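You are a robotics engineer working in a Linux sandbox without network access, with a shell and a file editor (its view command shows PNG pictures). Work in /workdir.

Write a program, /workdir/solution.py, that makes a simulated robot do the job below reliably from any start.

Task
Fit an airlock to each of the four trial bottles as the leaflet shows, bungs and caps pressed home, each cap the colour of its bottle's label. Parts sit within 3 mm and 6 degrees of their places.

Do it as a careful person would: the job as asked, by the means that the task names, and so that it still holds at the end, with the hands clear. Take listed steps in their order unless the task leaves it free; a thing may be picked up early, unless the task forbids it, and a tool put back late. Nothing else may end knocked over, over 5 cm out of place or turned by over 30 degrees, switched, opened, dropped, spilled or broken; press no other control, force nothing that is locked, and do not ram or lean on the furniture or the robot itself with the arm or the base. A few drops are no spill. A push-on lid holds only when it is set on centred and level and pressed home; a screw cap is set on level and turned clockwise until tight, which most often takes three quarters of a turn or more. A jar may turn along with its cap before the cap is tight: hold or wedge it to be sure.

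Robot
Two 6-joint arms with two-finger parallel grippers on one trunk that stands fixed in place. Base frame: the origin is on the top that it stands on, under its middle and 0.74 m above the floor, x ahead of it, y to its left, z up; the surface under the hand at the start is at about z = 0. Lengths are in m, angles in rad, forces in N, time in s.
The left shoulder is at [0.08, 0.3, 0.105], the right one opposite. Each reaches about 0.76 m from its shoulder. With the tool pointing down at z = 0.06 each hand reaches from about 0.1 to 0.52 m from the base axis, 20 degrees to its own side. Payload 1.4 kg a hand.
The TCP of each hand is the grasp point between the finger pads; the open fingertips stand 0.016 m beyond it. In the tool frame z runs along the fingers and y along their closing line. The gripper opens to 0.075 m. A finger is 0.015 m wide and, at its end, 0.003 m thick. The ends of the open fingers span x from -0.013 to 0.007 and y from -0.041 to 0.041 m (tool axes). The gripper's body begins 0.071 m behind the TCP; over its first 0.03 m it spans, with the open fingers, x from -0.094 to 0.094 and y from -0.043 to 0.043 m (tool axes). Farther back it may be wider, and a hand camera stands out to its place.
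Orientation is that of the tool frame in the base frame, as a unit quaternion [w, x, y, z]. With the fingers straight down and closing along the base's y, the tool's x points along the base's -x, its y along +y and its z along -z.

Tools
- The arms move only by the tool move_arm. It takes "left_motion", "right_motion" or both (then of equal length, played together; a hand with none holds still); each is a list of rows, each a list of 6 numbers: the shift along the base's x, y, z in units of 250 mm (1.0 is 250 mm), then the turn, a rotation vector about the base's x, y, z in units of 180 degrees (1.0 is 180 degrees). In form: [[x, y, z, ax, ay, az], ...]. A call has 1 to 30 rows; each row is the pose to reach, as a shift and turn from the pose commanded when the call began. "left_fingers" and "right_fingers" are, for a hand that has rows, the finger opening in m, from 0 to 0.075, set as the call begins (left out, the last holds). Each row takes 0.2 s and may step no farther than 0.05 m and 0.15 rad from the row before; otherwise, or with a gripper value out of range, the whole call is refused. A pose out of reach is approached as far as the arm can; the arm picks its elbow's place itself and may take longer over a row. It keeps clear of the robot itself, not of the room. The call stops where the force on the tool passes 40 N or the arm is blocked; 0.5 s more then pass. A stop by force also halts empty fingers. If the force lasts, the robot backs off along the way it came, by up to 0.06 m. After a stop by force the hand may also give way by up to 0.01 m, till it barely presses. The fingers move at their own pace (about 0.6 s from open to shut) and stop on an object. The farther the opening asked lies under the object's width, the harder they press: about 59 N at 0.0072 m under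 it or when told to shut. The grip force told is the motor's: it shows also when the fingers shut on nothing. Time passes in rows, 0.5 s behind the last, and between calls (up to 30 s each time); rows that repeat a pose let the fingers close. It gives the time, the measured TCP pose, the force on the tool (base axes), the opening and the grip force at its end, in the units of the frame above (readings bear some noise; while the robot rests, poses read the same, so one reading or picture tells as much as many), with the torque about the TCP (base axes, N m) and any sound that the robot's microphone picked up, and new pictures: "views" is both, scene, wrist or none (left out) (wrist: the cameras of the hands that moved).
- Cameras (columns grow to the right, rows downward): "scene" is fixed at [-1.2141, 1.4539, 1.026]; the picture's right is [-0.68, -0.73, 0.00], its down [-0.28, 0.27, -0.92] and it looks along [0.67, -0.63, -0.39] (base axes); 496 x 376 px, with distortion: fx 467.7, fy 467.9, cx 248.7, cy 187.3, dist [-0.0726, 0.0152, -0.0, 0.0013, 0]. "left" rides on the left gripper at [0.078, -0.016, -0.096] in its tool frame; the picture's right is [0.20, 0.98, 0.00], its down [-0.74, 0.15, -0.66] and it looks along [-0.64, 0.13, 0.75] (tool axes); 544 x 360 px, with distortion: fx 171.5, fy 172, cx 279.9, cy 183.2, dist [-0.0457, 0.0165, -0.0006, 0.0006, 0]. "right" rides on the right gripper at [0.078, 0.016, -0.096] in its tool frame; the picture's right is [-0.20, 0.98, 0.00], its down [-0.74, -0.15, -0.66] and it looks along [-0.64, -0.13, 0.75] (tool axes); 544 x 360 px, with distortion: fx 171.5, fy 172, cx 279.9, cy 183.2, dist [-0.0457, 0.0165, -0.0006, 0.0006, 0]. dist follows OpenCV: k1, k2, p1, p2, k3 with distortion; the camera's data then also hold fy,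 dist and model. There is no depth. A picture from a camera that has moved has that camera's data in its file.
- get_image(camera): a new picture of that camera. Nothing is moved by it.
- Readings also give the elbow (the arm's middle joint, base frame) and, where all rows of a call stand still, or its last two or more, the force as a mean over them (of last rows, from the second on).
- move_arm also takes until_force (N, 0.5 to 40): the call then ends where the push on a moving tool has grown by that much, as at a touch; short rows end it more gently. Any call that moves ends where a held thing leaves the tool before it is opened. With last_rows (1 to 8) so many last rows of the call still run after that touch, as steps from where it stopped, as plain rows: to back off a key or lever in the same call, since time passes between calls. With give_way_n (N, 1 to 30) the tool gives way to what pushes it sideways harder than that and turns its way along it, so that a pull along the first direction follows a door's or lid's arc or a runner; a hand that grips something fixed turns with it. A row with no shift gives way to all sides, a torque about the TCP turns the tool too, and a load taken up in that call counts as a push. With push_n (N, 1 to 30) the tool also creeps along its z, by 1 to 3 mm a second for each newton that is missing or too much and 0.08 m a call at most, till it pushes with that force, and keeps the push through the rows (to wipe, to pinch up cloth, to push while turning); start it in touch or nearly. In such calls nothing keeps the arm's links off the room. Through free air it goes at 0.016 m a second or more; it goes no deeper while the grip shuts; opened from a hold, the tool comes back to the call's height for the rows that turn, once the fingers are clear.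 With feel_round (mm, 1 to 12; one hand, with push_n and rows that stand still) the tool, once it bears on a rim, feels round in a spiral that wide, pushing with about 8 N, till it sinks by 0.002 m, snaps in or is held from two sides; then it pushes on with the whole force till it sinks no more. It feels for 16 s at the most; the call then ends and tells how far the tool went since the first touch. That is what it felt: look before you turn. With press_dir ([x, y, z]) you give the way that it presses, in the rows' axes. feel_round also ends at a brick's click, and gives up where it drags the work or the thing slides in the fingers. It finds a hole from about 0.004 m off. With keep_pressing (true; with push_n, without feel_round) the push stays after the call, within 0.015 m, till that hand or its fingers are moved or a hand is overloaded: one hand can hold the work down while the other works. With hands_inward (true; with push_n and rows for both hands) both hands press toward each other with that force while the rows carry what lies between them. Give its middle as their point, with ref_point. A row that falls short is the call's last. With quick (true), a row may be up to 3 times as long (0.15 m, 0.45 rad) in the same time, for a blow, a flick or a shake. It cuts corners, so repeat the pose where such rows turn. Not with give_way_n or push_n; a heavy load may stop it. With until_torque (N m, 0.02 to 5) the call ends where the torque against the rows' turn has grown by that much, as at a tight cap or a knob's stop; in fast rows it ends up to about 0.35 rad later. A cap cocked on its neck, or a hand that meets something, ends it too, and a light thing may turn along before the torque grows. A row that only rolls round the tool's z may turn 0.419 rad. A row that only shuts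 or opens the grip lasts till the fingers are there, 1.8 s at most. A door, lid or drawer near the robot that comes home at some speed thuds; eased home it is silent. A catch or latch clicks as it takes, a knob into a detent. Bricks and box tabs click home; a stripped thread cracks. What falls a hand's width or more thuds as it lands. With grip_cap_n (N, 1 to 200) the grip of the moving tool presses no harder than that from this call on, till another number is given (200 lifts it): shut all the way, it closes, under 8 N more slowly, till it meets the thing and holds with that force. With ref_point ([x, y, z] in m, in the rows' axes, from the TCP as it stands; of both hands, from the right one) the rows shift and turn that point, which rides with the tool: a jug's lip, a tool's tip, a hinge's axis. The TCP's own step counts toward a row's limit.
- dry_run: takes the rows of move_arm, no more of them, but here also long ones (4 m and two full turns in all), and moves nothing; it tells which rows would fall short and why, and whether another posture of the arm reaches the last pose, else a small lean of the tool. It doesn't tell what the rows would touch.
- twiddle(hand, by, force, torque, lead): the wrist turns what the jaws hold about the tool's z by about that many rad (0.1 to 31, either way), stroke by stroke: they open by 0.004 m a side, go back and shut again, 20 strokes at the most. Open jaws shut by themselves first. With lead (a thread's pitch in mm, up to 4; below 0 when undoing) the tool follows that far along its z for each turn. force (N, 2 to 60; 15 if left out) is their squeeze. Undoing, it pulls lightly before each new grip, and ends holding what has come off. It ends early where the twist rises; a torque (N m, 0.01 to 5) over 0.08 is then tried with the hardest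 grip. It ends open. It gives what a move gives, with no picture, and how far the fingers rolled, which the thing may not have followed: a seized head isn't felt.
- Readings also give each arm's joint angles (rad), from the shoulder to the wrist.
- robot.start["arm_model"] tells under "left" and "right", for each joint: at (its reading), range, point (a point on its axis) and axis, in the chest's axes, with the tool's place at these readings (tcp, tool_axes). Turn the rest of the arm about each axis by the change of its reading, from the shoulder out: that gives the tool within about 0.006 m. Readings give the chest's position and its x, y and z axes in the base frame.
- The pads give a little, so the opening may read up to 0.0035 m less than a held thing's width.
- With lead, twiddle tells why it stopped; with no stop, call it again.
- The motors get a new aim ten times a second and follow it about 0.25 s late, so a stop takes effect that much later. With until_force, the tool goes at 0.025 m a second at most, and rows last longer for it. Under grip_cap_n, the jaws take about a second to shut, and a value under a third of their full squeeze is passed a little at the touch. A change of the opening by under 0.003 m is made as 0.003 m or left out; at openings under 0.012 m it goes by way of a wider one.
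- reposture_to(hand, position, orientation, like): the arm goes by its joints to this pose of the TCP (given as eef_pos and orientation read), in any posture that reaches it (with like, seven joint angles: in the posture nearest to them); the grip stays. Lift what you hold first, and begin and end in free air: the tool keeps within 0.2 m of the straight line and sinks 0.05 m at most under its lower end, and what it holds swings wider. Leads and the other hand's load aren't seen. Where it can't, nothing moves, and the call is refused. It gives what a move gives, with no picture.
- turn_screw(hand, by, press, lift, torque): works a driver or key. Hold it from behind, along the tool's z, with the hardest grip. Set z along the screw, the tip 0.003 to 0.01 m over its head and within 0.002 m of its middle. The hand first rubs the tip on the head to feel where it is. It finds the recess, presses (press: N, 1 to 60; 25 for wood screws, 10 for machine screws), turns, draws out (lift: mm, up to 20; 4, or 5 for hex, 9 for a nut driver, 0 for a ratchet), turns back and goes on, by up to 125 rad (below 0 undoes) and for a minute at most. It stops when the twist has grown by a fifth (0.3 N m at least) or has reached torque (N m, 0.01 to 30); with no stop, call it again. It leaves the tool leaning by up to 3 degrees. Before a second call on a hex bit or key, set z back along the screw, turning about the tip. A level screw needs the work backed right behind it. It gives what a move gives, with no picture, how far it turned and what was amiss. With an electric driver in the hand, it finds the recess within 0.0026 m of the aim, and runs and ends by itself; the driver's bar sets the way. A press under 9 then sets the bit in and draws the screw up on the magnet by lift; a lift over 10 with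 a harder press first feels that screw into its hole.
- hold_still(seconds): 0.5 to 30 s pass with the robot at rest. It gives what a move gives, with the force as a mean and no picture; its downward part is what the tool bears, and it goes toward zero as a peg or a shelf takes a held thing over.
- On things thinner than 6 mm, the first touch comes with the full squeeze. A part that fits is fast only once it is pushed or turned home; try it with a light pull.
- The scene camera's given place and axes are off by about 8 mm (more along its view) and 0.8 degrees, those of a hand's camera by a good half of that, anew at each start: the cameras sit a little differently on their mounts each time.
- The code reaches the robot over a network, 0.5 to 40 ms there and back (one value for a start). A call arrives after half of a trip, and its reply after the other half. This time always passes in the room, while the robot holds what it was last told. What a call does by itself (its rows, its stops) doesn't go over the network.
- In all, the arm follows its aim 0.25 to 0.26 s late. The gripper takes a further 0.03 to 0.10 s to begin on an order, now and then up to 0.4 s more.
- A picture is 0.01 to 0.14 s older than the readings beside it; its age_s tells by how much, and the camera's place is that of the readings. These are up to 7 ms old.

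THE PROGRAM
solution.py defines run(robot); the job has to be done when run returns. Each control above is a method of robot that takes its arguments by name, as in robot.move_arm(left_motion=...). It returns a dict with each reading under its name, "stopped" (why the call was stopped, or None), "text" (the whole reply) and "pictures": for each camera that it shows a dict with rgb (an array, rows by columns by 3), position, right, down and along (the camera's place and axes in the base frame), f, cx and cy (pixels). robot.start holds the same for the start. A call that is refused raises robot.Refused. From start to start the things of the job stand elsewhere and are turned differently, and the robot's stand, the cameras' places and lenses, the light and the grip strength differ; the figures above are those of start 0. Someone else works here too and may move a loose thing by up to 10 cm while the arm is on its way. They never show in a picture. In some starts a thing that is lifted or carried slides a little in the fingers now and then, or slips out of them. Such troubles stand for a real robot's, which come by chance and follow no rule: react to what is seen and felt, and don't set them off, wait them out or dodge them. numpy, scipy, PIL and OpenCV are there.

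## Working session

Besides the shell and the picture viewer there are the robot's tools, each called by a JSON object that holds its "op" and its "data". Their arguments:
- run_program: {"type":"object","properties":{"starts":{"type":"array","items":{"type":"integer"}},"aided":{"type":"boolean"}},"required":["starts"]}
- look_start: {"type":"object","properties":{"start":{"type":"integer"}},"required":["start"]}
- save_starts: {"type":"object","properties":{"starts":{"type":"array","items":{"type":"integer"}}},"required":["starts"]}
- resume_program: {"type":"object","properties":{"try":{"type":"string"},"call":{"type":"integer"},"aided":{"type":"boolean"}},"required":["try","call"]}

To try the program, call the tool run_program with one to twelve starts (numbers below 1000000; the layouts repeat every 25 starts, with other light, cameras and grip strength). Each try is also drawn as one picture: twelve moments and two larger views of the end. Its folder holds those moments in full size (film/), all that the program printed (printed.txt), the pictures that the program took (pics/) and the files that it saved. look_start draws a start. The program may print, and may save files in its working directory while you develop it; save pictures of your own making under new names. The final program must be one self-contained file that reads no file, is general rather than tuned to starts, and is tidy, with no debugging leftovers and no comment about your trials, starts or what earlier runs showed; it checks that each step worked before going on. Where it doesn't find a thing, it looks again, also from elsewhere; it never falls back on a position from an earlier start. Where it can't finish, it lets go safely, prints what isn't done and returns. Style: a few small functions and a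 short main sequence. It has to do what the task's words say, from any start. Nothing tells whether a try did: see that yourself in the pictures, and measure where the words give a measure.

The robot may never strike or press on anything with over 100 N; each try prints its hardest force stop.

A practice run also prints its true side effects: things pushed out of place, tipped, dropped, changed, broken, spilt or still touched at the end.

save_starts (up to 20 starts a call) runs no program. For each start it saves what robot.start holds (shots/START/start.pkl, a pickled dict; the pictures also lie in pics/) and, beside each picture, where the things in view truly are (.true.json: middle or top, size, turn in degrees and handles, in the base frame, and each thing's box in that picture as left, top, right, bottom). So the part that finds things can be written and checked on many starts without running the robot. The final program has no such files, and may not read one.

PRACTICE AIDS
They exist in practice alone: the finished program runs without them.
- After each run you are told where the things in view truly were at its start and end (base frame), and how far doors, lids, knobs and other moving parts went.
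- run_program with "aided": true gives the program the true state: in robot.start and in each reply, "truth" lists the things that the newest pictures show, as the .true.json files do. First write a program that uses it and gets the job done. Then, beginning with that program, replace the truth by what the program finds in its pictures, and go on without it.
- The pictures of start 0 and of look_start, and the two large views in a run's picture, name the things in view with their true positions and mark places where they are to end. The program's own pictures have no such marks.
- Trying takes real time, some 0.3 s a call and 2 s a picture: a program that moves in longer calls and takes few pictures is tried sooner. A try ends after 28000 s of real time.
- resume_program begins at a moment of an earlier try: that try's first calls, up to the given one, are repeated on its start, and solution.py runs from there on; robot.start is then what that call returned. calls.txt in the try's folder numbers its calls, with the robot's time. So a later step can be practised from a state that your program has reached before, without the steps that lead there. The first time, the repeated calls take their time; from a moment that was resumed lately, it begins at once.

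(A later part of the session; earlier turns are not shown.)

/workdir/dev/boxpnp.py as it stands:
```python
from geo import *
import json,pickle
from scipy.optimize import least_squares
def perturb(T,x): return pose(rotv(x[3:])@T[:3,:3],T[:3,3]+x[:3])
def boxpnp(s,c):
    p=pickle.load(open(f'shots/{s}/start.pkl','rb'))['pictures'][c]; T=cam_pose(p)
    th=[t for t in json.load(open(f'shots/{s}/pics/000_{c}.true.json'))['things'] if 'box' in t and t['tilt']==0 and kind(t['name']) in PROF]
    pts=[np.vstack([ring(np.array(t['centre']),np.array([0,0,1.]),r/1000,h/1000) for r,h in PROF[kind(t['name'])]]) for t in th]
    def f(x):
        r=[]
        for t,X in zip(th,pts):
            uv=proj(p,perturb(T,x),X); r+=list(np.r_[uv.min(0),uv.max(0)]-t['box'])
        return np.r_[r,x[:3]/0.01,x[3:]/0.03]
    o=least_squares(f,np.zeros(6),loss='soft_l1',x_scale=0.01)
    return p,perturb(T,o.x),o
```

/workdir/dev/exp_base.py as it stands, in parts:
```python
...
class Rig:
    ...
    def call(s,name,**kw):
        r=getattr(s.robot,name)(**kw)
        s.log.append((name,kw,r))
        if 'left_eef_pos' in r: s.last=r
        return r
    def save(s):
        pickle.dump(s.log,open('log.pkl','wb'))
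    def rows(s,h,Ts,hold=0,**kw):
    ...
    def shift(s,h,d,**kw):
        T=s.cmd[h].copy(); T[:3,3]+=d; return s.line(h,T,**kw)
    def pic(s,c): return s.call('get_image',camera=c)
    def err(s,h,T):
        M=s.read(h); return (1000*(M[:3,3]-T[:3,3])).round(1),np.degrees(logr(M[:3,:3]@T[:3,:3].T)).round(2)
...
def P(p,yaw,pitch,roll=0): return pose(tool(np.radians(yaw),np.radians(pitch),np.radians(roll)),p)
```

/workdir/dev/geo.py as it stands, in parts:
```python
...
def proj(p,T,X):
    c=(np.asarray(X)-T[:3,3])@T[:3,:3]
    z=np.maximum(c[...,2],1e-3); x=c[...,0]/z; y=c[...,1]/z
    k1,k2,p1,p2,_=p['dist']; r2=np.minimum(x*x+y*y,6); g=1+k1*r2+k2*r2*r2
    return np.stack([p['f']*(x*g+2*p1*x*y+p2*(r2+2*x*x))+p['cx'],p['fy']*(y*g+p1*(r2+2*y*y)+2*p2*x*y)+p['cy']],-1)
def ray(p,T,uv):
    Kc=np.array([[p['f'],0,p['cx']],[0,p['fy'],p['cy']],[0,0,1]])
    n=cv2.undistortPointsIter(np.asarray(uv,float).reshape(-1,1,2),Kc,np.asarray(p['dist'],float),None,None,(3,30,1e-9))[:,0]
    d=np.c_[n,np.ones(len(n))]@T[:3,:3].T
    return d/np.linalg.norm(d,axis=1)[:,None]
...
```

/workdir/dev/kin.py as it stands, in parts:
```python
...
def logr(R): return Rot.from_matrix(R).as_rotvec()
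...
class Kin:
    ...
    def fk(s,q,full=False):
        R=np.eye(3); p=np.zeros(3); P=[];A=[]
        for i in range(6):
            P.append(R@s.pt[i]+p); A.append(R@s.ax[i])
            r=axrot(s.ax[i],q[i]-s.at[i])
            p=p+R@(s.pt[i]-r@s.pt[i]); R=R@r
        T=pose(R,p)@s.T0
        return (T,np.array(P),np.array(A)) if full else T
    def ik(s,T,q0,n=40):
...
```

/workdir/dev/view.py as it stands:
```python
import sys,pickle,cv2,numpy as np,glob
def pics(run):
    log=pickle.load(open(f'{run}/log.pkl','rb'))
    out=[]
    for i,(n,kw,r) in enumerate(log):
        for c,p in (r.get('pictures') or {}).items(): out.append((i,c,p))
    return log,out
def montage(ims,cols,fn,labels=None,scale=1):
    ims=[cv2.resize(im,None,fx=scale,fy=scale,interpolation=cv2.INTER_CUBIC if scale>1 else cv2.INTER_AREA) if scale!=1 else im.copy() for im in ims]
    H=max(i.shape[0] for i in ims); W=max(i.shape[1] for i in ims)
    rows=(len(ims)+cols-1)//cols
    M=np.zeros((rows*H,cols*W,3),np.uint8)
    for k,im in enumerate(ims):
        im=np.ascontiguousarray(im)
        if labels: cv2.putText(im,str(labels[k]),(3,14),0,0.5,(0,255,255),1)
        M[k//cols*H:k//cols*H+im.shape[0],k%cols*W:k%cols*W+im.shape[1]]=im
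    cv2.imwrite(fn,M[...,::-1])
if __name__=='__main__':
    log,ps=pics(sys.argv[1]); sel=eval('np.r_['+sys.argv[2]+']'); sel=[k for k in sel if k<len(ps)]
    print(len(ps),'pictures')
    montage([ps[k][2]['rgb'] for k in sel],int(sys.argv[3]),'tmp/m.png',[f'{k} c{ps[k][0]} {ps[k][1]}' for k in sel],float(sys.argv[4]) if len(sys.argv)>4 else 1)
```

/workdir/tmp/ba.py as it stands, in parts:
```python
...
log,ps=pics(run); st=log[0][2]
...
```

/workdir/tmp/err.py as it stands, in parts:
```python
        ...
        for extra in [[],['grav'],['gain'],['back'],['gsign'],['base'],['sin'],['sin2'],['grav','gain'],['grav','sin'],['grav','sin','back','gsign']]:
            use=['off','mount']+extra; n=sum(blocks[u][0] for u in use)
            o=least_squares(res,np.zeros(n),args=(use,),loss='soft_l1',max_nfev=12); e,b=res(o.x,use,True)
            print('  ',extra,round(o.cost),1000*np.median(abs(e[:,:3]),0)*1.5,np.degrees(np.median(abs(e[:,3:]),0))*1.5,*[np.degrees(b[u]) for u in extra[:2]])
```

```bash
cd /workdir; sed -i "s/for extra in \[.*\]\]:/for extra in [[],['grav'],['gain'],['back'],['gsign'],['back','grav'],['gsign','back']]:/; s/use=\['off','mount'\]+extra/use=['off','mount','base']+extra/; s/,\*\[np.degrees(b\[u\]) for u in extra\[:2\]\])/,*[np.degrees(b[u]) for u in extra[:2]],*([np.degrees(b['off']),1000*b['base'][:3],np.degrees(b['base'][3:])] if not extra else []))/" tmp/err.py; time python3 tmp/err.py runs/005_start21 runs/005_start10 runs/005_start1 2>&1 | cut -c1-200
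```

```text
runs/005_start21 left
   [] 146 [0.85 0.9  0.57] [0.12 0.16 0.22] [ 0.35  0.84  0.15  1.33  2.38 -5.79] [ 6.78 -7.15 -8.12] [-0.02 -1.34 -0.13]
   ['grav'] 195 [1.2  1.43 0.78] [0.16 0.17 0.22] [-0.    0.06 -0.01  0.28  0.07  0.  ]
   ['gain'] 168 [1.4  0.91 0.9 ] [0.24 0.25 0.17] [-0.1   0.3  -0.1  -0.36 -0.29 -0.08]
   ['back'] 108 [0.98 0.86 0.55] [0.14 0.15 0.1 ] [-0.14  0.   -0.01 -0.01 -0.05 -0.06]
   ['gsign'] 153 [0.9  1.09 0.6 ] [0.19 0.18 0.18] [ 0.    0.04 -0.    0.06  0.07  0.39]
   ['back', 'grav'] 289 [1.17 0.69 0.74] [0.55 0.36 0.17] [-0.17 -0.01 -0.01  0.01 -0.   -0.07] [-0.    0.05  0.11  0.01  0.01 -0.  ]
   ['gsign', 'back'] 114 [0.88 1.15 0.56] [0.2  0.14 0.1 ] [ 0.    0.04 -0.    0.07  0.06  0.29] [-0.13  0.   -0.01 -0.01 -0.04 -0.05]
runs/005_start21 right
   [] 225 [1.24 1.77 1.2 ] [0.21 0.26 0.18] [-0.03 -0.77  1.11 -4.16 -0.6   2.04] [-10.91  -1.7   -1.87] [-0.42 -0.02 -0.14]
   ['grav'] 211 [0.99 1.72 1.07] [0.19 0.21 0.18] [ 0.    0.07 -0.02 -0.1   0.15 -0.05]
   ['gain'] 203 [1.18 1.77 1.02] [0.17 0.23 0.19] [ 0.17  0.7   0.06  0.08 -0.03  0.01]
   ['back'] 214 [1.38 1.42 0.98] [0.26 0.25 0.18] [-0.12  0.05  0.01 -0.06 -0.04 -0.01]
   ['gsign'] 236 [1.2  1.8  0.84] [0.2  0.29 0.19] [-0.   -0.02 -0.01 -0.13  0.12 -0.05]
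   ['back', 'grav'] 187 [1.06 1.54 1.13] [0.19 0.17 0.17] [-0.11 -0.01 -0.   -0.02 -0.01 -0.  ] [ 0.    0.06  0.03 -0.09  0.33 -0.06]
   ['gsign', 'back'] 198 [1.17 1.49 1.19] [0.24 0.31 0.18] [-0.   -0.02  0.03 -0.36  0.08 -0.2 ] [-0.11  0.01 -0.01 -0.04 -0.01 -0.01]
runs/005_start10 left
   [] 144 [0.62 1.27 0.61] [0.28 0.16 0.18] [ 0.    0.1  -0.11 -2.86 -0.3   1.74] [-8.89  2.17 -5.2 ] [ 0.41 -0.53  0.12]
   ['grav'] 133 [0.6  1.25 0.62] [0.17 0.12 0.17] [ 0.    0.03  0.19 -0.06  0.97  0.2 ]
   ['gain'] 130 [0.53 1.32 0.78] [0.17 0.14 0.17] [-0.1   0.12 -0.1  -0.34 -0.53 -0.04]
   ['back'] 117 [0.37 1.49 0.69] [0.27 0.16 0.11] [-0.11  0.01  0.   -0.01 -0.02 -0.06]
   ['gsign'] 138 [0.56 1.1  0.62] [0.25 0.18 0.14] [ 0.    0.01 -0.01 -0.11  0.08  0.63]
   ['back', 'grav'] 109 [0.5  1.27 0.72] [0.19 0.13 0.13] [-0.11  0.    0.   -0.   -0.01 -0.05] [ 0.    0.03  0.16 -0.03  0.83  0.11]
   ['gsign', 'back'] 114 [0.38 1.35 0.67] [0.27 0.15 0.11] [-0.    0.01 -0.   -0.1   0.08  0.29] [-0.11  0.02  0.   -0.01 -0.01 -0.05]
runs/005_start10 right
   [] 155 [0.68 0.87 0.48] [0.1  0.16 0.19] [-0.92  1.04 -0.61  2.67 -3.17 -2.91] [ 9.39 -1.93 -6.59] [-0.01 -1.08  0.07]
   ['grav'] 148 [0.62 0.93 0.69] [0.12 0.14 0.18] [0.   0.03 0.03 0.5  0.24 0.14]
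   ['gain'] 149 [0.58 0.89 0.52] [0.12 0.13 0.17] [ 0.02  0.12 -0.04 -0.39 -0.13 -0.03]
   ['back'] 107 [0.63 0.55 0.49] [0.12 0.14 0.08] [-0.14 -0.04 -0.03 -0.02 -0.   -0.03]
   ['gsign'] 157 [0.71 0.98 0.48] [0.15 0.14 0.18] [ 0.    0.04 -0.02  0.3   0.04  0.28]
   ['back', 'grav'] 95 [0.47 0.71 0.61] [0.1  0.12 0.07] [-0.14 -0.05 -0.01  0.01  0.   -0.03] [-0.    0.04  0.08  0.52  0.34  0.13]
   ['gsign', 'back'] 106 [0.68 0.65 0.48] [0.13 0.14 0.09] [-0.    0.04 -0.03  0.39  0.05  0.11] [-0.14 -0.03 -0.03 -0.02  0.   -0.03]
runs/005_start1 left
   [] 127 [0.47 0.64 0.42] [0.1  0.11 0.18] [-0.39 -0.1  -0.23  1.47 -0.76 -0.66] [ 4.5   0.24 -7.24] [ 0.19 -0.29 -0.05]
   ['grav'] 97 [0.27 0.62 0.34] [0.06 0.05 0.2 ] [-0.    0.04  0.13  0.19  1.53  0.18]
   ['gain'] 95 [0.28 0.53 0.53] [0.06 0.05 0.17] [-0.07  0.22 -0.06 -0.37 -0.72 -0.05]
   ['back'] 78 [0.34 0.48 0.48] [0.08 0.1  0.06] [-0.13  0.   -0.01 -0.02 -0.06 -0.05]
   ['gsign'] 115 [0.42 0.46 0.43] [0.07 0.09 0.17] [-0.   -0.   -0.01  0.06  0.13  0.55]
   ['back', 'grav'] 59 [0.25 0.42 0.36] [0.06 0.06 0.05] [-0.13 -0.02 -0.01 -0.01 -0.06 -0.04] [0.   0.04 0.05 0.16 0.46 0.  ]
   ['gsign', 'back'] 71 [0.32 0.43 0.52] [0.07 0.09 0.05] [ 0.   -0.   -0.01  0.07  0.11  0.14] [-0.13  0.   -0.01 -0.03 -0.04 -0.05]
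runs/005_start1 right
   [] 124 [0.7  0.86 0.5 ] [0.11 0.11 0.17] [-0.4   0.42 -0.2   1.55 -1.07  3.92] [ 4.9  -3.29 -4.03] [-0.07 -0.51  0.05]
   ['grav'] 107 [0.67 1.   0.5 ] [0.08 0.1  0.17] [-0.    0.04  0.16  0.23  0.71  0.07]
   ['gain'] 108 [0.63 0.99 0.56] [0.08 0.09 0.16] [-0.01  0.24 -0.03 -0.35 -0.36 -0.02]
   ['back'] 82 [0.54 0.6  0.51] [0.09 0.1  0.07] [-0.13 -0.02 -0.02 -0.01 -0.04 -0.04]
   ['gsign'] 114 [0.62 0.96 0.42] [0.06 0.12 0.15] [-0.    0.02 -0.01  0.85  0.16  0.08]
   ['back', 'grav'] 65 [0.57 0.65 0.43] [0.06 0.09 0.08] [-0.13 -0.03 -0.01  0.01 -0.02 -0.04] [ 0.    0.04  0.17  0.24  0.74 -0.04]
   ['gsign', 'back'] 74 [0.58 0.59 0.42] [0.05 0.11 0.08] [-0.    0.02 -0.01  0.69  0.14 -0.08] [-0.13 -0.02 -0.02 -0.01 -0.02 -0.04]
real	1m25.478s
user	1m24.827s
sys	0m0.190s
```

```bash
cd /workdir
cat > tmp/t.py <<'E'
import sys; sys.path.insert(0,'dev')
from boxpnp import *
np.set_printoptions(precision=3,suppress=True,linewidth=150)
p,T,o=boxpnp(2,'scene')
def rr(uv): return ray(p,T,[(np.array(uv)+0.5)/5-0.5+[90,30]])[0]
def bp(uv,z): d=rr(uv); return T[:3,3]+d*(z-T[2,3])/d[2]
a,b=bp((453,574),0),bp((1128,570),0); print(a,b)
for z in np.arange(.2,.32,.02): print(bp((407,42),z),bp((1173,42),z))
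print('wall',bp((380,377),0),bp((1200,373),0))
from view import montage
ims=[]
for s,m in [(1,(.355,.05)),(10,(.355,-.05)),(21,(.305,-.05)),(4,(.355,-.05)),(9,(.355,0)),(13,(.355,0))]:
    p,T,o=boxpnp(s,'scene')
    gx,gy=np.meshgrid(np.arange(.85,-.1,-.002),np.arange(.75,-.75,-.002),indexing='ij')
    uv=proj(p,T,np.stack([gx,gy,0*gx],-1)).astype(np.float32)
    im=cv2.remap(p['rgb'],uv[...,0],uv[...,1],cv2.INTER_LINEAR)
    for x in np.arange(0,.81,.1): im[int(round((.85-x)/.002)),::4]=(0,255,0)
    for y in np.arange(-.7,.71,.1): im[::4,int(round((.75-y)/.002))]=(0,255,0)
    ims.append(im)
montage(ims,2,'tmp/a.png',[1,10,21,4,9,13])
E
python3 tmp/t.py
```

```text
[0.534 0.214 0.   ] [ 0.534 -0.211  0.   ]
[0.811 0.246 0.2  ] [ 0.81  -0.245  0.2  ]
[0.771 0.235 0.22 ] [ 0.769 -0.233  0.22 ]
[0.73  0.224 0.24 ] [ 0.729 -0.222  0.24 ]
[0.689 0.214 0.26 ] [ 0.688 -0.21   0.26 ]
[0.649 0.203 0.28 ] [ 0.648 -0.199  0.28 ]
[0.608 0.192 0.3  ] [ 0.607 -0.187  0.3  ]
wall [0.728 0.293 0.   ] [ 0.73  -0.294  0.   ]
```

View /workdir/tmp/a.png

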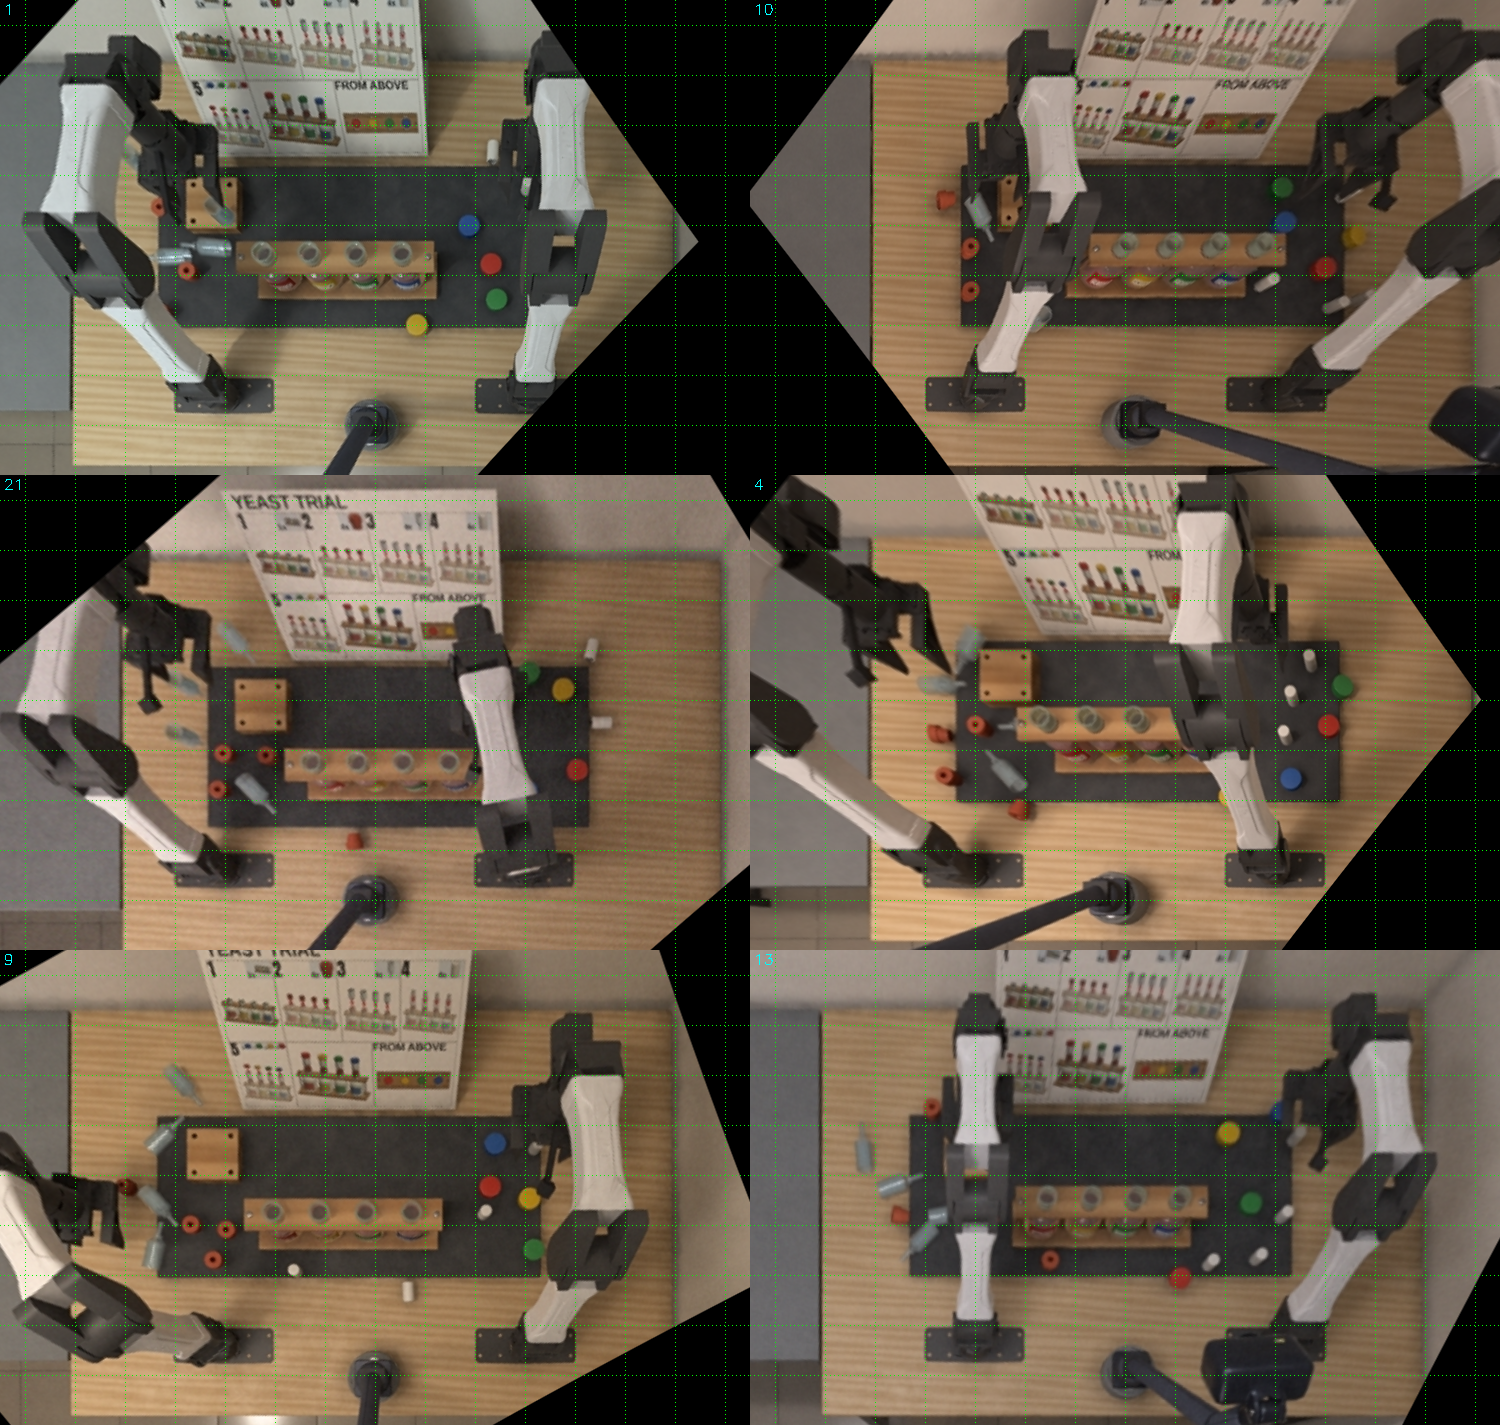

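```bash
cd /workdir
cat > dev/e3.py <<'E'
def jpath(g,h,q1,**kw):
    k=g.kin[h]; q0=k.ik(g.cmd[h],g.q(h))
    n=1
    while True:
        Ts=[k.fk(q0+(q1-q0)*t) for t in np.arange(n+1)/n]
        if all(np.linalg.norm(a[:3,3]-b[:3,3])<0.04 and np.linalg.norm(logr(a[:3,:3]@b[:3,:3].T))<0.13 for a,b in zip(Ts,Ts[1:])): break
        n+=1
    return g.rows(h,Ts[1:],hold=1,**kw)
def go(g,h,T,**kw):
    q=g.kin[h].ik(T,g.q(h))
    if q is None: print('no ik',T[:3,3]); return
    return jpath(g,h,q,**kw)
def run(robot):
    g=Rig(robot); f=open('ctl.txt','w')
    try:
        for h,sg in(('left',1),('right',-1)):
            go(g,h,P([.4,sg*.3,.21],0,25))
            for p,y,pi in [([.3,.3,.17],-60,0),([.3,.3,.17],60,0),([.25,.32,.16],0,5),([.3,.25,.22],-90,10),([.38,.3,.18],-110,-10),([.33,.2,.25],-40,25),([.35,.1,.25],-60,35),([.35,.1,.25],10,30),([.4,.3,.21],0,25)]:
                go(g,h,P([p[0],sg*p[1],p[2]],sg*y,pi),views='wrist')
            go(g,h,P([.42,sg*.3,.3],0,60))
            for w in(.075,.05,.03,.015,0,.075): g.rows(h,[g.cmd[h]],hold=3,views='wrist',**{h+'_fingers':w})
        go(g,'right',P([.30,-.10,.37],70,75))
        for y,pi,ro in [(0,45,0),(-20,60,0),(-45,45,0),(-90,45,0),(-90,70,0),(-60,80,0),(-60,80,0),(30,45,0),(-20,90,0),(-20,45,40),(-20,45,-40),(-20,30,0)]:
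            if go(g,'left',P([.40,.12,.27],y,pi,ro)): g.pic('right')
        go(g,'right',P([.42,-.3,.3],0,60))
        h='left'
        for base in [P([.295,.12,.22],-40,45),P([.295,-.12,.22],-50,55)]:
            go(g,h,base); M0=base[:3,3]
            def show(tag): print(tag,(1000*(g.cmd[h][:3,3]-M0)).round(1),*g.err(h,g.cmd[h]),g.last[h+'_wrist_force'],g.last['time'],file=f)
            show('arrive')
            for i in range(4): g.shift(h,[0,0,0]); show('hold')
            g.call('hold_still',seconds=2); show('still')
            for d in [[0,1,0]]*4+[[0,-1,0]]*4+[[1,0,0]]*4+[[-1,0,0]]*4+[[0,0,-1]]*3+[[0,0,1]]*3+[[0,3,0],[0,0,0],[0,-3,0],[0,0,0],[3,0,0],[0,0,0],[-3,0,0],[0,0,0],[0,0,-20],[0,0,20],[0,0,-20],[0,0,20]]:
                g.shift(h,np.array(d)/1000); show(str(d))
        go(g,h,P([.22,.08,.22],-20,35),left_fingers=0); go(g,h,P([.225,.08,.123],-20,35))
        r=g.shift(h,[.06,0,0],step=.004,until_force=25,views='both'); print(r['text'][:400])
        g.shift(h,[-.03,0,0]); g.shift(h,[0,0,.08],views='both')
    finally: g.save(); f.close()
E
cat dev/kin.py dev/exp_base.py dev/e3.py > solution.py
```

```text
(no output)
```

{"op": "run_program", "data": {"starts": [2], "aided": true}}

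```text
start 2: the program ran to its end; ended at 166 s after 139 calls; force stops 0; side effects: none; picture: runs/006_start2/film.png
truly, at the start (base frame, m): airlock body middle [0.395, 0.225, 0.056], turned -90.0 degrees; inner cup middle [0.357, -0.373, 0.028], turned 55.0 degrees; airlock body middle [0.362, 0.352, 0.026], turned 14.0 degrees; inner cup middle [0.506, -0.399, 0.01], turned 179.0 degrees; airlock body middle [0.32, 0.272, 0.026], turned 77.0 degrees; inner cup middle [0.228, -0.354, 0.028], turned -77.0 degrees; airlock body middle [0.529, 0.258, 0.017], turned -78.0 degrees; inner cup middle [0.433, -0.359, 0.028], turned 91.0 degrees; bored bung middle [0.213, 0.205, 0.025], turned 45.0 degrees; red airlock cap middle [0.409, -0.299, 0.017], turned 176.0 degrees; bored bung middle [0.458, 0.354, 0.025], turned -39.0 degrees; yellow airlock cap middle [0.523, -0.329, 0.014], turned 87.0 degrees; bored bung middle [0.219, 0.127, 0.025], turned 179.0 degrees; green airlock cap middle [0.206, -0.127, 0.017], turned 124.0 degrees; bored bung middle [0.222, 0.348, 0.025], turned 47.0 degrees; blue airlock cap middle [0.303, -0.3, 0.017], turned 17.0 degrees
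truly, at the end (base frame, m): airlock body middle [0.395, 0.225, 0.056], turned -90.0 degrees; inner cup middle [0.357, -0.373, 0.028], turned 55.0 degrees; airlock body middle [0.362, 0.352, 0.026], turned 14.0 degrees; inner cup middle [0.506, -0.399, 0.01], turned 179.0 degrees; airlock body middle [0.32, 0.272, 0.026], turned 77.0 degrees; inner cup middle [0.228, -0.354, 0.028], turned -77.0 degrees; airlock body middle [0.529, 0.258, 0.017], turned -78.0 degrees; inner cup middle [0.433, -0.359, 0.028], turned 91.0 degrees; bored bung middle [0.213, 0.205, 0.025], turned 45.0 degrees; red airlock cap middle [0.409, -0.299, 0.017], turned 176.0 degrees; bored bung middle [0.458, 0.354, 0.025], turned -40.0 degrees; yellow airlock cap middle [0.523, -0.329, 0.014], turned 87.0 degrees; bored bung middle [0.219, 0.127, 0.025], turned 179.0 degrees; green airlock cap middle [0.206, -0.127, 0.017], turned 124.0 degrees; bored bung middle [0.222, 0.348, 0.025], turned 47.0 degrees; blue airlock cap middle [0.303, -0.3, 0.017], turned 17.0 degrees
no ik [0.3  0.25 0.22]
no ik [ 0.3  -0.25  0.22]
no ik [0.4  0.12 0.27]
no ik [0.4  0.12 0.27]
time: 164.5
left_eef_pos: [0.2513, 0.0834, 0.1226]
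left_orientation: [0.242, 0.191, 0.949, -0.07]
left_wrist_force: [-11.8, 2.2, 6.8]
left_torque: [-0.03, -0.25, -0.03]
left_gripper_width: 0.0
left_gripper_force: 44.9
left_joint angles: [0.897, -0.22, 0.0, 2.063, 0.827, 1.77, 0.45]
left_elbow: [0.0359, 0.3299, 0.3632]
right_eef_pos: [0.4198, -0.2995, 0.3009]
right_orientation: [0.499, -0.003, 0.86
```

```bash
cd /workdir; head -36 runs/006_start2/ctl.txt | cut -c1-110; echo; sed -n 41,80p runs/006_start2/ctl.txt | cut -c1-75;  python3 dev/view.py runs/006_start2 11,13,15,31:43 4 0.75
```

```text
arrive [-0.  0. -0.] [ 1.9  0.7 -0.4] [0.31 0.04 0.51] [0.7, -0.4, 0.7] 96.5
hold [-0.  0. -0.] [ 1.8  0.7 -0.4] [0.31 0.04 0.51] [1.0, -0.7, 0.9] 97.2
hold [-0.  0. -0.] [ 1.8  0.7 -0.4] [0.31 0.04 0.51] [1.3, -0.1, 0.5] 97.9
hold [-0.  0. -0.] [ 1.8  0.7 -0.5] [0.31 0.04 0.51] [1.9, -1.3, 0.9] 98.6
hold [-0.  0. -0.] [ 1.8  0.6 -0.5] [0.31 0.04 0.51] [0.5, -0.1, -0.1] 99.3
still [-0.  0. -0.] [ 1.7  0.6 -0.6] [0.36 0.18 0.54] [0.5, -0.3, 0.7] 101.8
[0, 1, 0] [-0.  1. -0.] [ 0.4  0.4 -0.8] [0.43 0.11 0.3 ] [1.5, -1.2, 0.6] 102.5
[0, 1, 0] [-0.  2. -0.] [ 0.1 -0.2 -0.8] [0.32 0.1  0.22] [-0.4, 0.1, 0.3] 103.2
[0, 1, 0] [-0.  3. -0.] [ 0.4 -0.8 -0.6] [ 0.25 -0.03 -0.04] [0.0, -0.1, 0.0] 103.9
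[0, 1, 0] [-0.  4. -0.] [ 0.4 -0.7  0.5] [ 0.11 -0.09 -0.06] [0.5, -0.3, 0.8] 104.7
[0, -1, 0] [-0.  3. -0.] [0.4 0.3 0.2] [ 0.25 -0.03 -0.04] [-1.9, 0.5, -2.2] 105.4
[0, -1, 0] [-0.  2. -0.] [-0.2  0.5  0.3] [ 0.25 -0.14 -0.12] [-0.5, -0.6, 0.4] 106.1
[0, -1, 0] [-0.  1. -0.] [-0.4  1.2  0.3] [ 0.19 -0.01 -0.18] [0.6, 0.1, 0.0] 106.8
[0, -1, 0] [-0.  0. -0.] [-1.1  0.8 -0.1] [ 0.19 -0.01 -0.18] [-0.2, 1.0, -0.3] 107.5
[1, 0, 0] [ 1.  0. -0.] [-1.1  1.5 -0.7] [ 0.23  0.09 -0.19] [-1.7, 0.2, -2.1] 108.2
[1, 0, 0] [ 2.  0. -0.] [-1.7  0.9 -1.7] [ 0.38  0.2  -0.13] [-0.1, 0.4, 0.0] 108.9
[1, 0, 0] [ 3.  0. -0.] [-2.2  0.8 -1.3] [ 0.38  0.2  -0.13] [-0.7, 0.2, -1.0] 109.6
[1, 0, 0] [ 4.  0. -0.] [-2.  -0.  -1.1] [ 0.37  0.04 -0.25] [-1.6, 0.9, -2.5] 110.3
[-1, 0, 0] [ 3.  0. -0.] [-0.9  0.2 -0.9] [ 0.33  0.05 -0.15] [0.7, 0.1, 0.0] 111.1
[-1, 0, 0] [ 2.  0. -0.] [ 0.1  0.3 -0.8] [ 0.33  0.05 -0.15] [0.3, 0.6, 0.2] 111.8
[-1, 0, 0] [ 1.  0. -0.] [ 0.8 -0.  -0.6] [ 0.33  0.05 -0.15] [0.5, -0.7, 0.9] 112.5
[-1, 0, 0] [-0.  0. -0.] [ 0.9 -0.5  0.2] [ 0.19 -0.01 -0.18] [0.7, -0.1, -0.1] 113.2
[0, 0, -1] [-0.  0. -1.] [ 0.8 -0.4  0.4] [ 0.27  0.08 -0.29] [0.5, 0.5, 0.9] 113.9
[0, 0, -1] [-0.  0. -2.] [0.2 0.1 0.1] [ 0.3   0.18 -0.31] [-0.1, 0.5, 1.3] 114.6
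[0, 0, -1] [-0.  0. -3.] [ 0.2  0.4 -0.3] [ 0.42  0.18 -0.23] [-0.1, 0.4, 0.4] 115.3
[0, 0, 1] [-0.  0. -2.] [ 0.   0.3 -1.3] [ 0.42  0.18 -0.23] [1.7, -0.3, 1.5] 116.0
[0, 0, 1] [-0.  0. -1.] [ 0.2  0.4 -2.3] [ 0.42  0.18 -0.23] [0.5, 0.6, 0.2] 116.8
[0, 0, 1] [-0.  0. -0.] [ 0.2  0.1 -2.6] [ 0.3   0.18 -0.31] [0.4, 0.1, -0.4] 117.5
[0, 3, 0] [-0.  3. -0.] [ 0.1 -0.8 -1.2] [ 0.33  0.05 -0.15] [0.5, -0.8, -0.5] 118.2
[0, 0, 0] [-0.  3. -0.] [ 0.1 -0.7 -1.2] [ 0.33  0.05 -0.15] [-0.6, -0.9, -0.4] 118.9
[0, -3, 0] [-0.  0. -0.] [-0.3  1.  -1.2] [ 0.33  0.05 -0.15] [-1.0, 1.4, -1.3] 119.6
[0, 0, 0] [-0.  0. -0.] [-0.4  1.  -1.2] [ 0.33  0.05 -0.15] [-0.4, -0.1, -0.8] 120.3
[3, 0, 0] [ 3.  0. -0.] [-1.6  0.9 -2.1] [ 0.34  0.21 -0.03] [-1.6, 0.4, -1.3] 121.0
[0, 0, 0] [ 3.  0. -0.] [-1.9  0.7 -2.1] [ 0.34  0.21 -0.03] [-0.2, -0.1, 0.3] 121.8
[-3, 0, 0] [-0.  0. -0.] [ 0.4  0.5 -1.9] [ 0.38  0.2  -0.13] [-0.2, -0.1, 0.2] 122.5
[0, 0, 0] [-0.  0. -0.] [ 0.5  0.4 -1.8] [ 0.38  0.2  -0.13] [1.7, 0.7, 0.4] 123.2

arrive [-0.  0. -0.] [-0.1  4.4 -2. ] [ 0.38  0.28 -0.17] [-0.2, 1.6, -1.1]
hold [-0.  0. -0.] [-0.2  4.3 -2. ] [ 0.38  0.28 -0.17] [0.3, 1.1, -0.7] 12
hold [-0.  0. -0.] [-0.2  4.3 -1.9] [ 0.38  0.28 -0.17] [-0.3, 1.1, 0.2] 12
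hold [-0.  0. -0.] [-0.2  4.3 -1.9] [ 0.38  0.28 -0.17] [-0.2, 1.7, -0.7] 1
hold [-0.  0. -0.] [-0.2  4.2 -1.9] [ 0.38  0.28 -0.17] [0.1, 1.5, -0.2] 13
still [-0.  0. -0.] [-0.2  4.1 -1.8] [ 0.38  0.28 -0.17] [1.4, 0.9, -1.5] 1
[0, 1, 0] [-0.  1. -0.] [-0.2  3.1 -1.7] [ 0.38  0.28 -0.17] [-0.9, 1.8, -1
[0, 1, 0] [-0.  2. -0.] [ 1.   3.1 -1.5] [ 0.29  0.21 -0.06] [1.1, -1.6, 0.
[0, 1, 0] [-0.  3. -0.] [-0.7  1.  -1.4] [ 0.32  0.14 -0.19] [0.8, -2.5, 0.
[0, 1, 0] [-0.  4. -0.] [-0.2  0.2 -1.6] [ 0.32  0.14 -0.19] [0.1, -0.6, 0.
[0, -1, 0] [-0.  3. -0.] [-0.3  1.1 -1.7] [ 0.32  0.14 -0.19] [-0.4, 0.8, -
[0, -1, 0] [-0.  2. -0.] [-0.3  1.7 -0.6] [ 0.18  0.09 -0.22] [0.4, 0.7, -0
[0, -1, 0] [-0.  1. -0.] [-0.2  1.6  0.1] [ 0.04  0.15 -0.17] [-0.2, 0.1, 0
[0, -1, 0] [-0.  0. -0.] [-0.2  2.3 -0.4] [ 0.07  0.08 -0.31] [-1.5, 2.8, -
[1, 0, 0] [ 1.  0. -0.] [-0.1  1.5  0.2] [-0.02  0.01 -0.2 ] [-0.6, 0.9, -1
[1, 0, 0] [ 2.  0. -0.] [0.2 1.6 0.8] [-0.    0.06 -0.15] [-1.8, 2.1, -2.2]
[1, 0, 0] [ 3.  0. -0.] [ 0.2  1.2 -0.4] [ 0.04  0.04 -0.01] [-2.1, 2.3, -2
[1, 0, 0] [ 4.  0. -0.] [-0.7  0.8 -0.2] [ 0.04  0.04 -0.01] [-0.3, 0.6, 0.
[-1, 0, 0] [ 3.  0. -0.] [-0.2  0.4  0.2] [-0.    0.06 -0.15] [-0.3, 1.3, 0
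[-1, 0, 0] [ 2.  0. -0.] [0.3 0.1 0.3] [-0.    0.06 -0.15] [0.6, 0.0, -0.8]
[-1, 0, 0] [ 1.  0. -0.] [ 0.7 -0.   0.3] [-0.02  0.01 -0.2 ] [0.5, 0.1, 0.
[-1, 0, 0] [-0.  0. -0.] [ 1.2 -0.4  0.3] [-0.02  0.01 -0.2 ] [0.2, 0.2, -0
[0, 0, -1] [-0.  0. -1.] [ 1.2 -0.3  1.1] [-0.02  0.01 -0.2 ] [0.6, -0.2, 0
[0, 0, -1] [-0.  0. -2.] [ 0.9 -0.   0.1] [ 0.18  0.09 -0.22] [0.8, -0.1, 1
[0, 0, -1] [-0.  0. -3.] [ 0.7  0.4 -1. ] [ 0.23  0.18 -0.24] [1.0, -1.8, 0
[0, 0, 1] [-0.  0. -2.] [ 0.8  0.4 -2.1] [ 0.23  0.18 -0.24] [0.7, 0.3, 0.6
[0, 0, 1] [-0.  0. -1.] [ 0.7  0.4 -3.1] [ 0.23  0.18 -0.24] [-0.7, 0.6, -0
[0, 0, 1] [-0.  0. -0.] [ 0.7  0.5 -3.6] [ 0.32  0.25 -0.36] [-0.2, 0.7, -1
[0, 3, 0] [-0.  3. -0.] [ 1.8 -1.1 -1.5] [ 0.09  0.02 -0.1 ] [0.0, -2.9, 3.
[0, 0, 0] [-0.  3. -0.] [ 1.  -1.7 -1.8] [ 0.04  0.15 -0.17] [1.1, -1.3, 1.
[0, -3, 0] [-0.  0. -0.] [ 0.5  0.9 -1.9] [ 0.04  0.15 -0.17] [1.1, 0.8, -0
[0, 0, 0] [-0.  0. -0.] [ 0.5  0.9 -1.8] [ 0.04  0.15 -0.17] [-0.1, 0.0, -0
[3, 0, 0] [ 3.  0. -0.] [ 0.1  0.7 -0.2] [-0.11 -0.06 -0.08] [-0.7, 2.1, -2
[0, 0, 0] [ 3.  0. -0.] [-0.3  0.5 -0.1] [-0.11 -0.06 -0.08] [-0.6, 1.0, -0
[-3, 0, 0] [-0.  0. -0.] [ 0.9 -0.2 -0.2] [-0.16 -0.04 -0.22] [0.5, 0.6, 0.
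[0, 0, 0] [-0.  0. -0.] [ 1.  -0.1 -0.2] [-0.16 -0.04 -0.22] [0.3, -0.8, 0.
[0, 0, -20] [ -0.   0. -20.] [ 0.5  0.6 -1.5] [ 0.48  0.23 -0.12] [0.7, 0.1
[0, 0, 20] [-0.  0. -0.] [ 0.7 -0.  -1.5] [-0.02  0.01 -0.2 ] [-0.1, 1.1, -
[0, 0, -20] [ -0.   0. -20.] [ 0.3 -0.6 -0.2] [ 0.18  0.09 -0.22] [2.3, -2.
[0, 0, 20] [-0.  0. -0.] [ 0.9 -0.2 -1.3] [ 0.09  0.02 -0.1 ] [0.3, 2.0, -1
45 pictures
```

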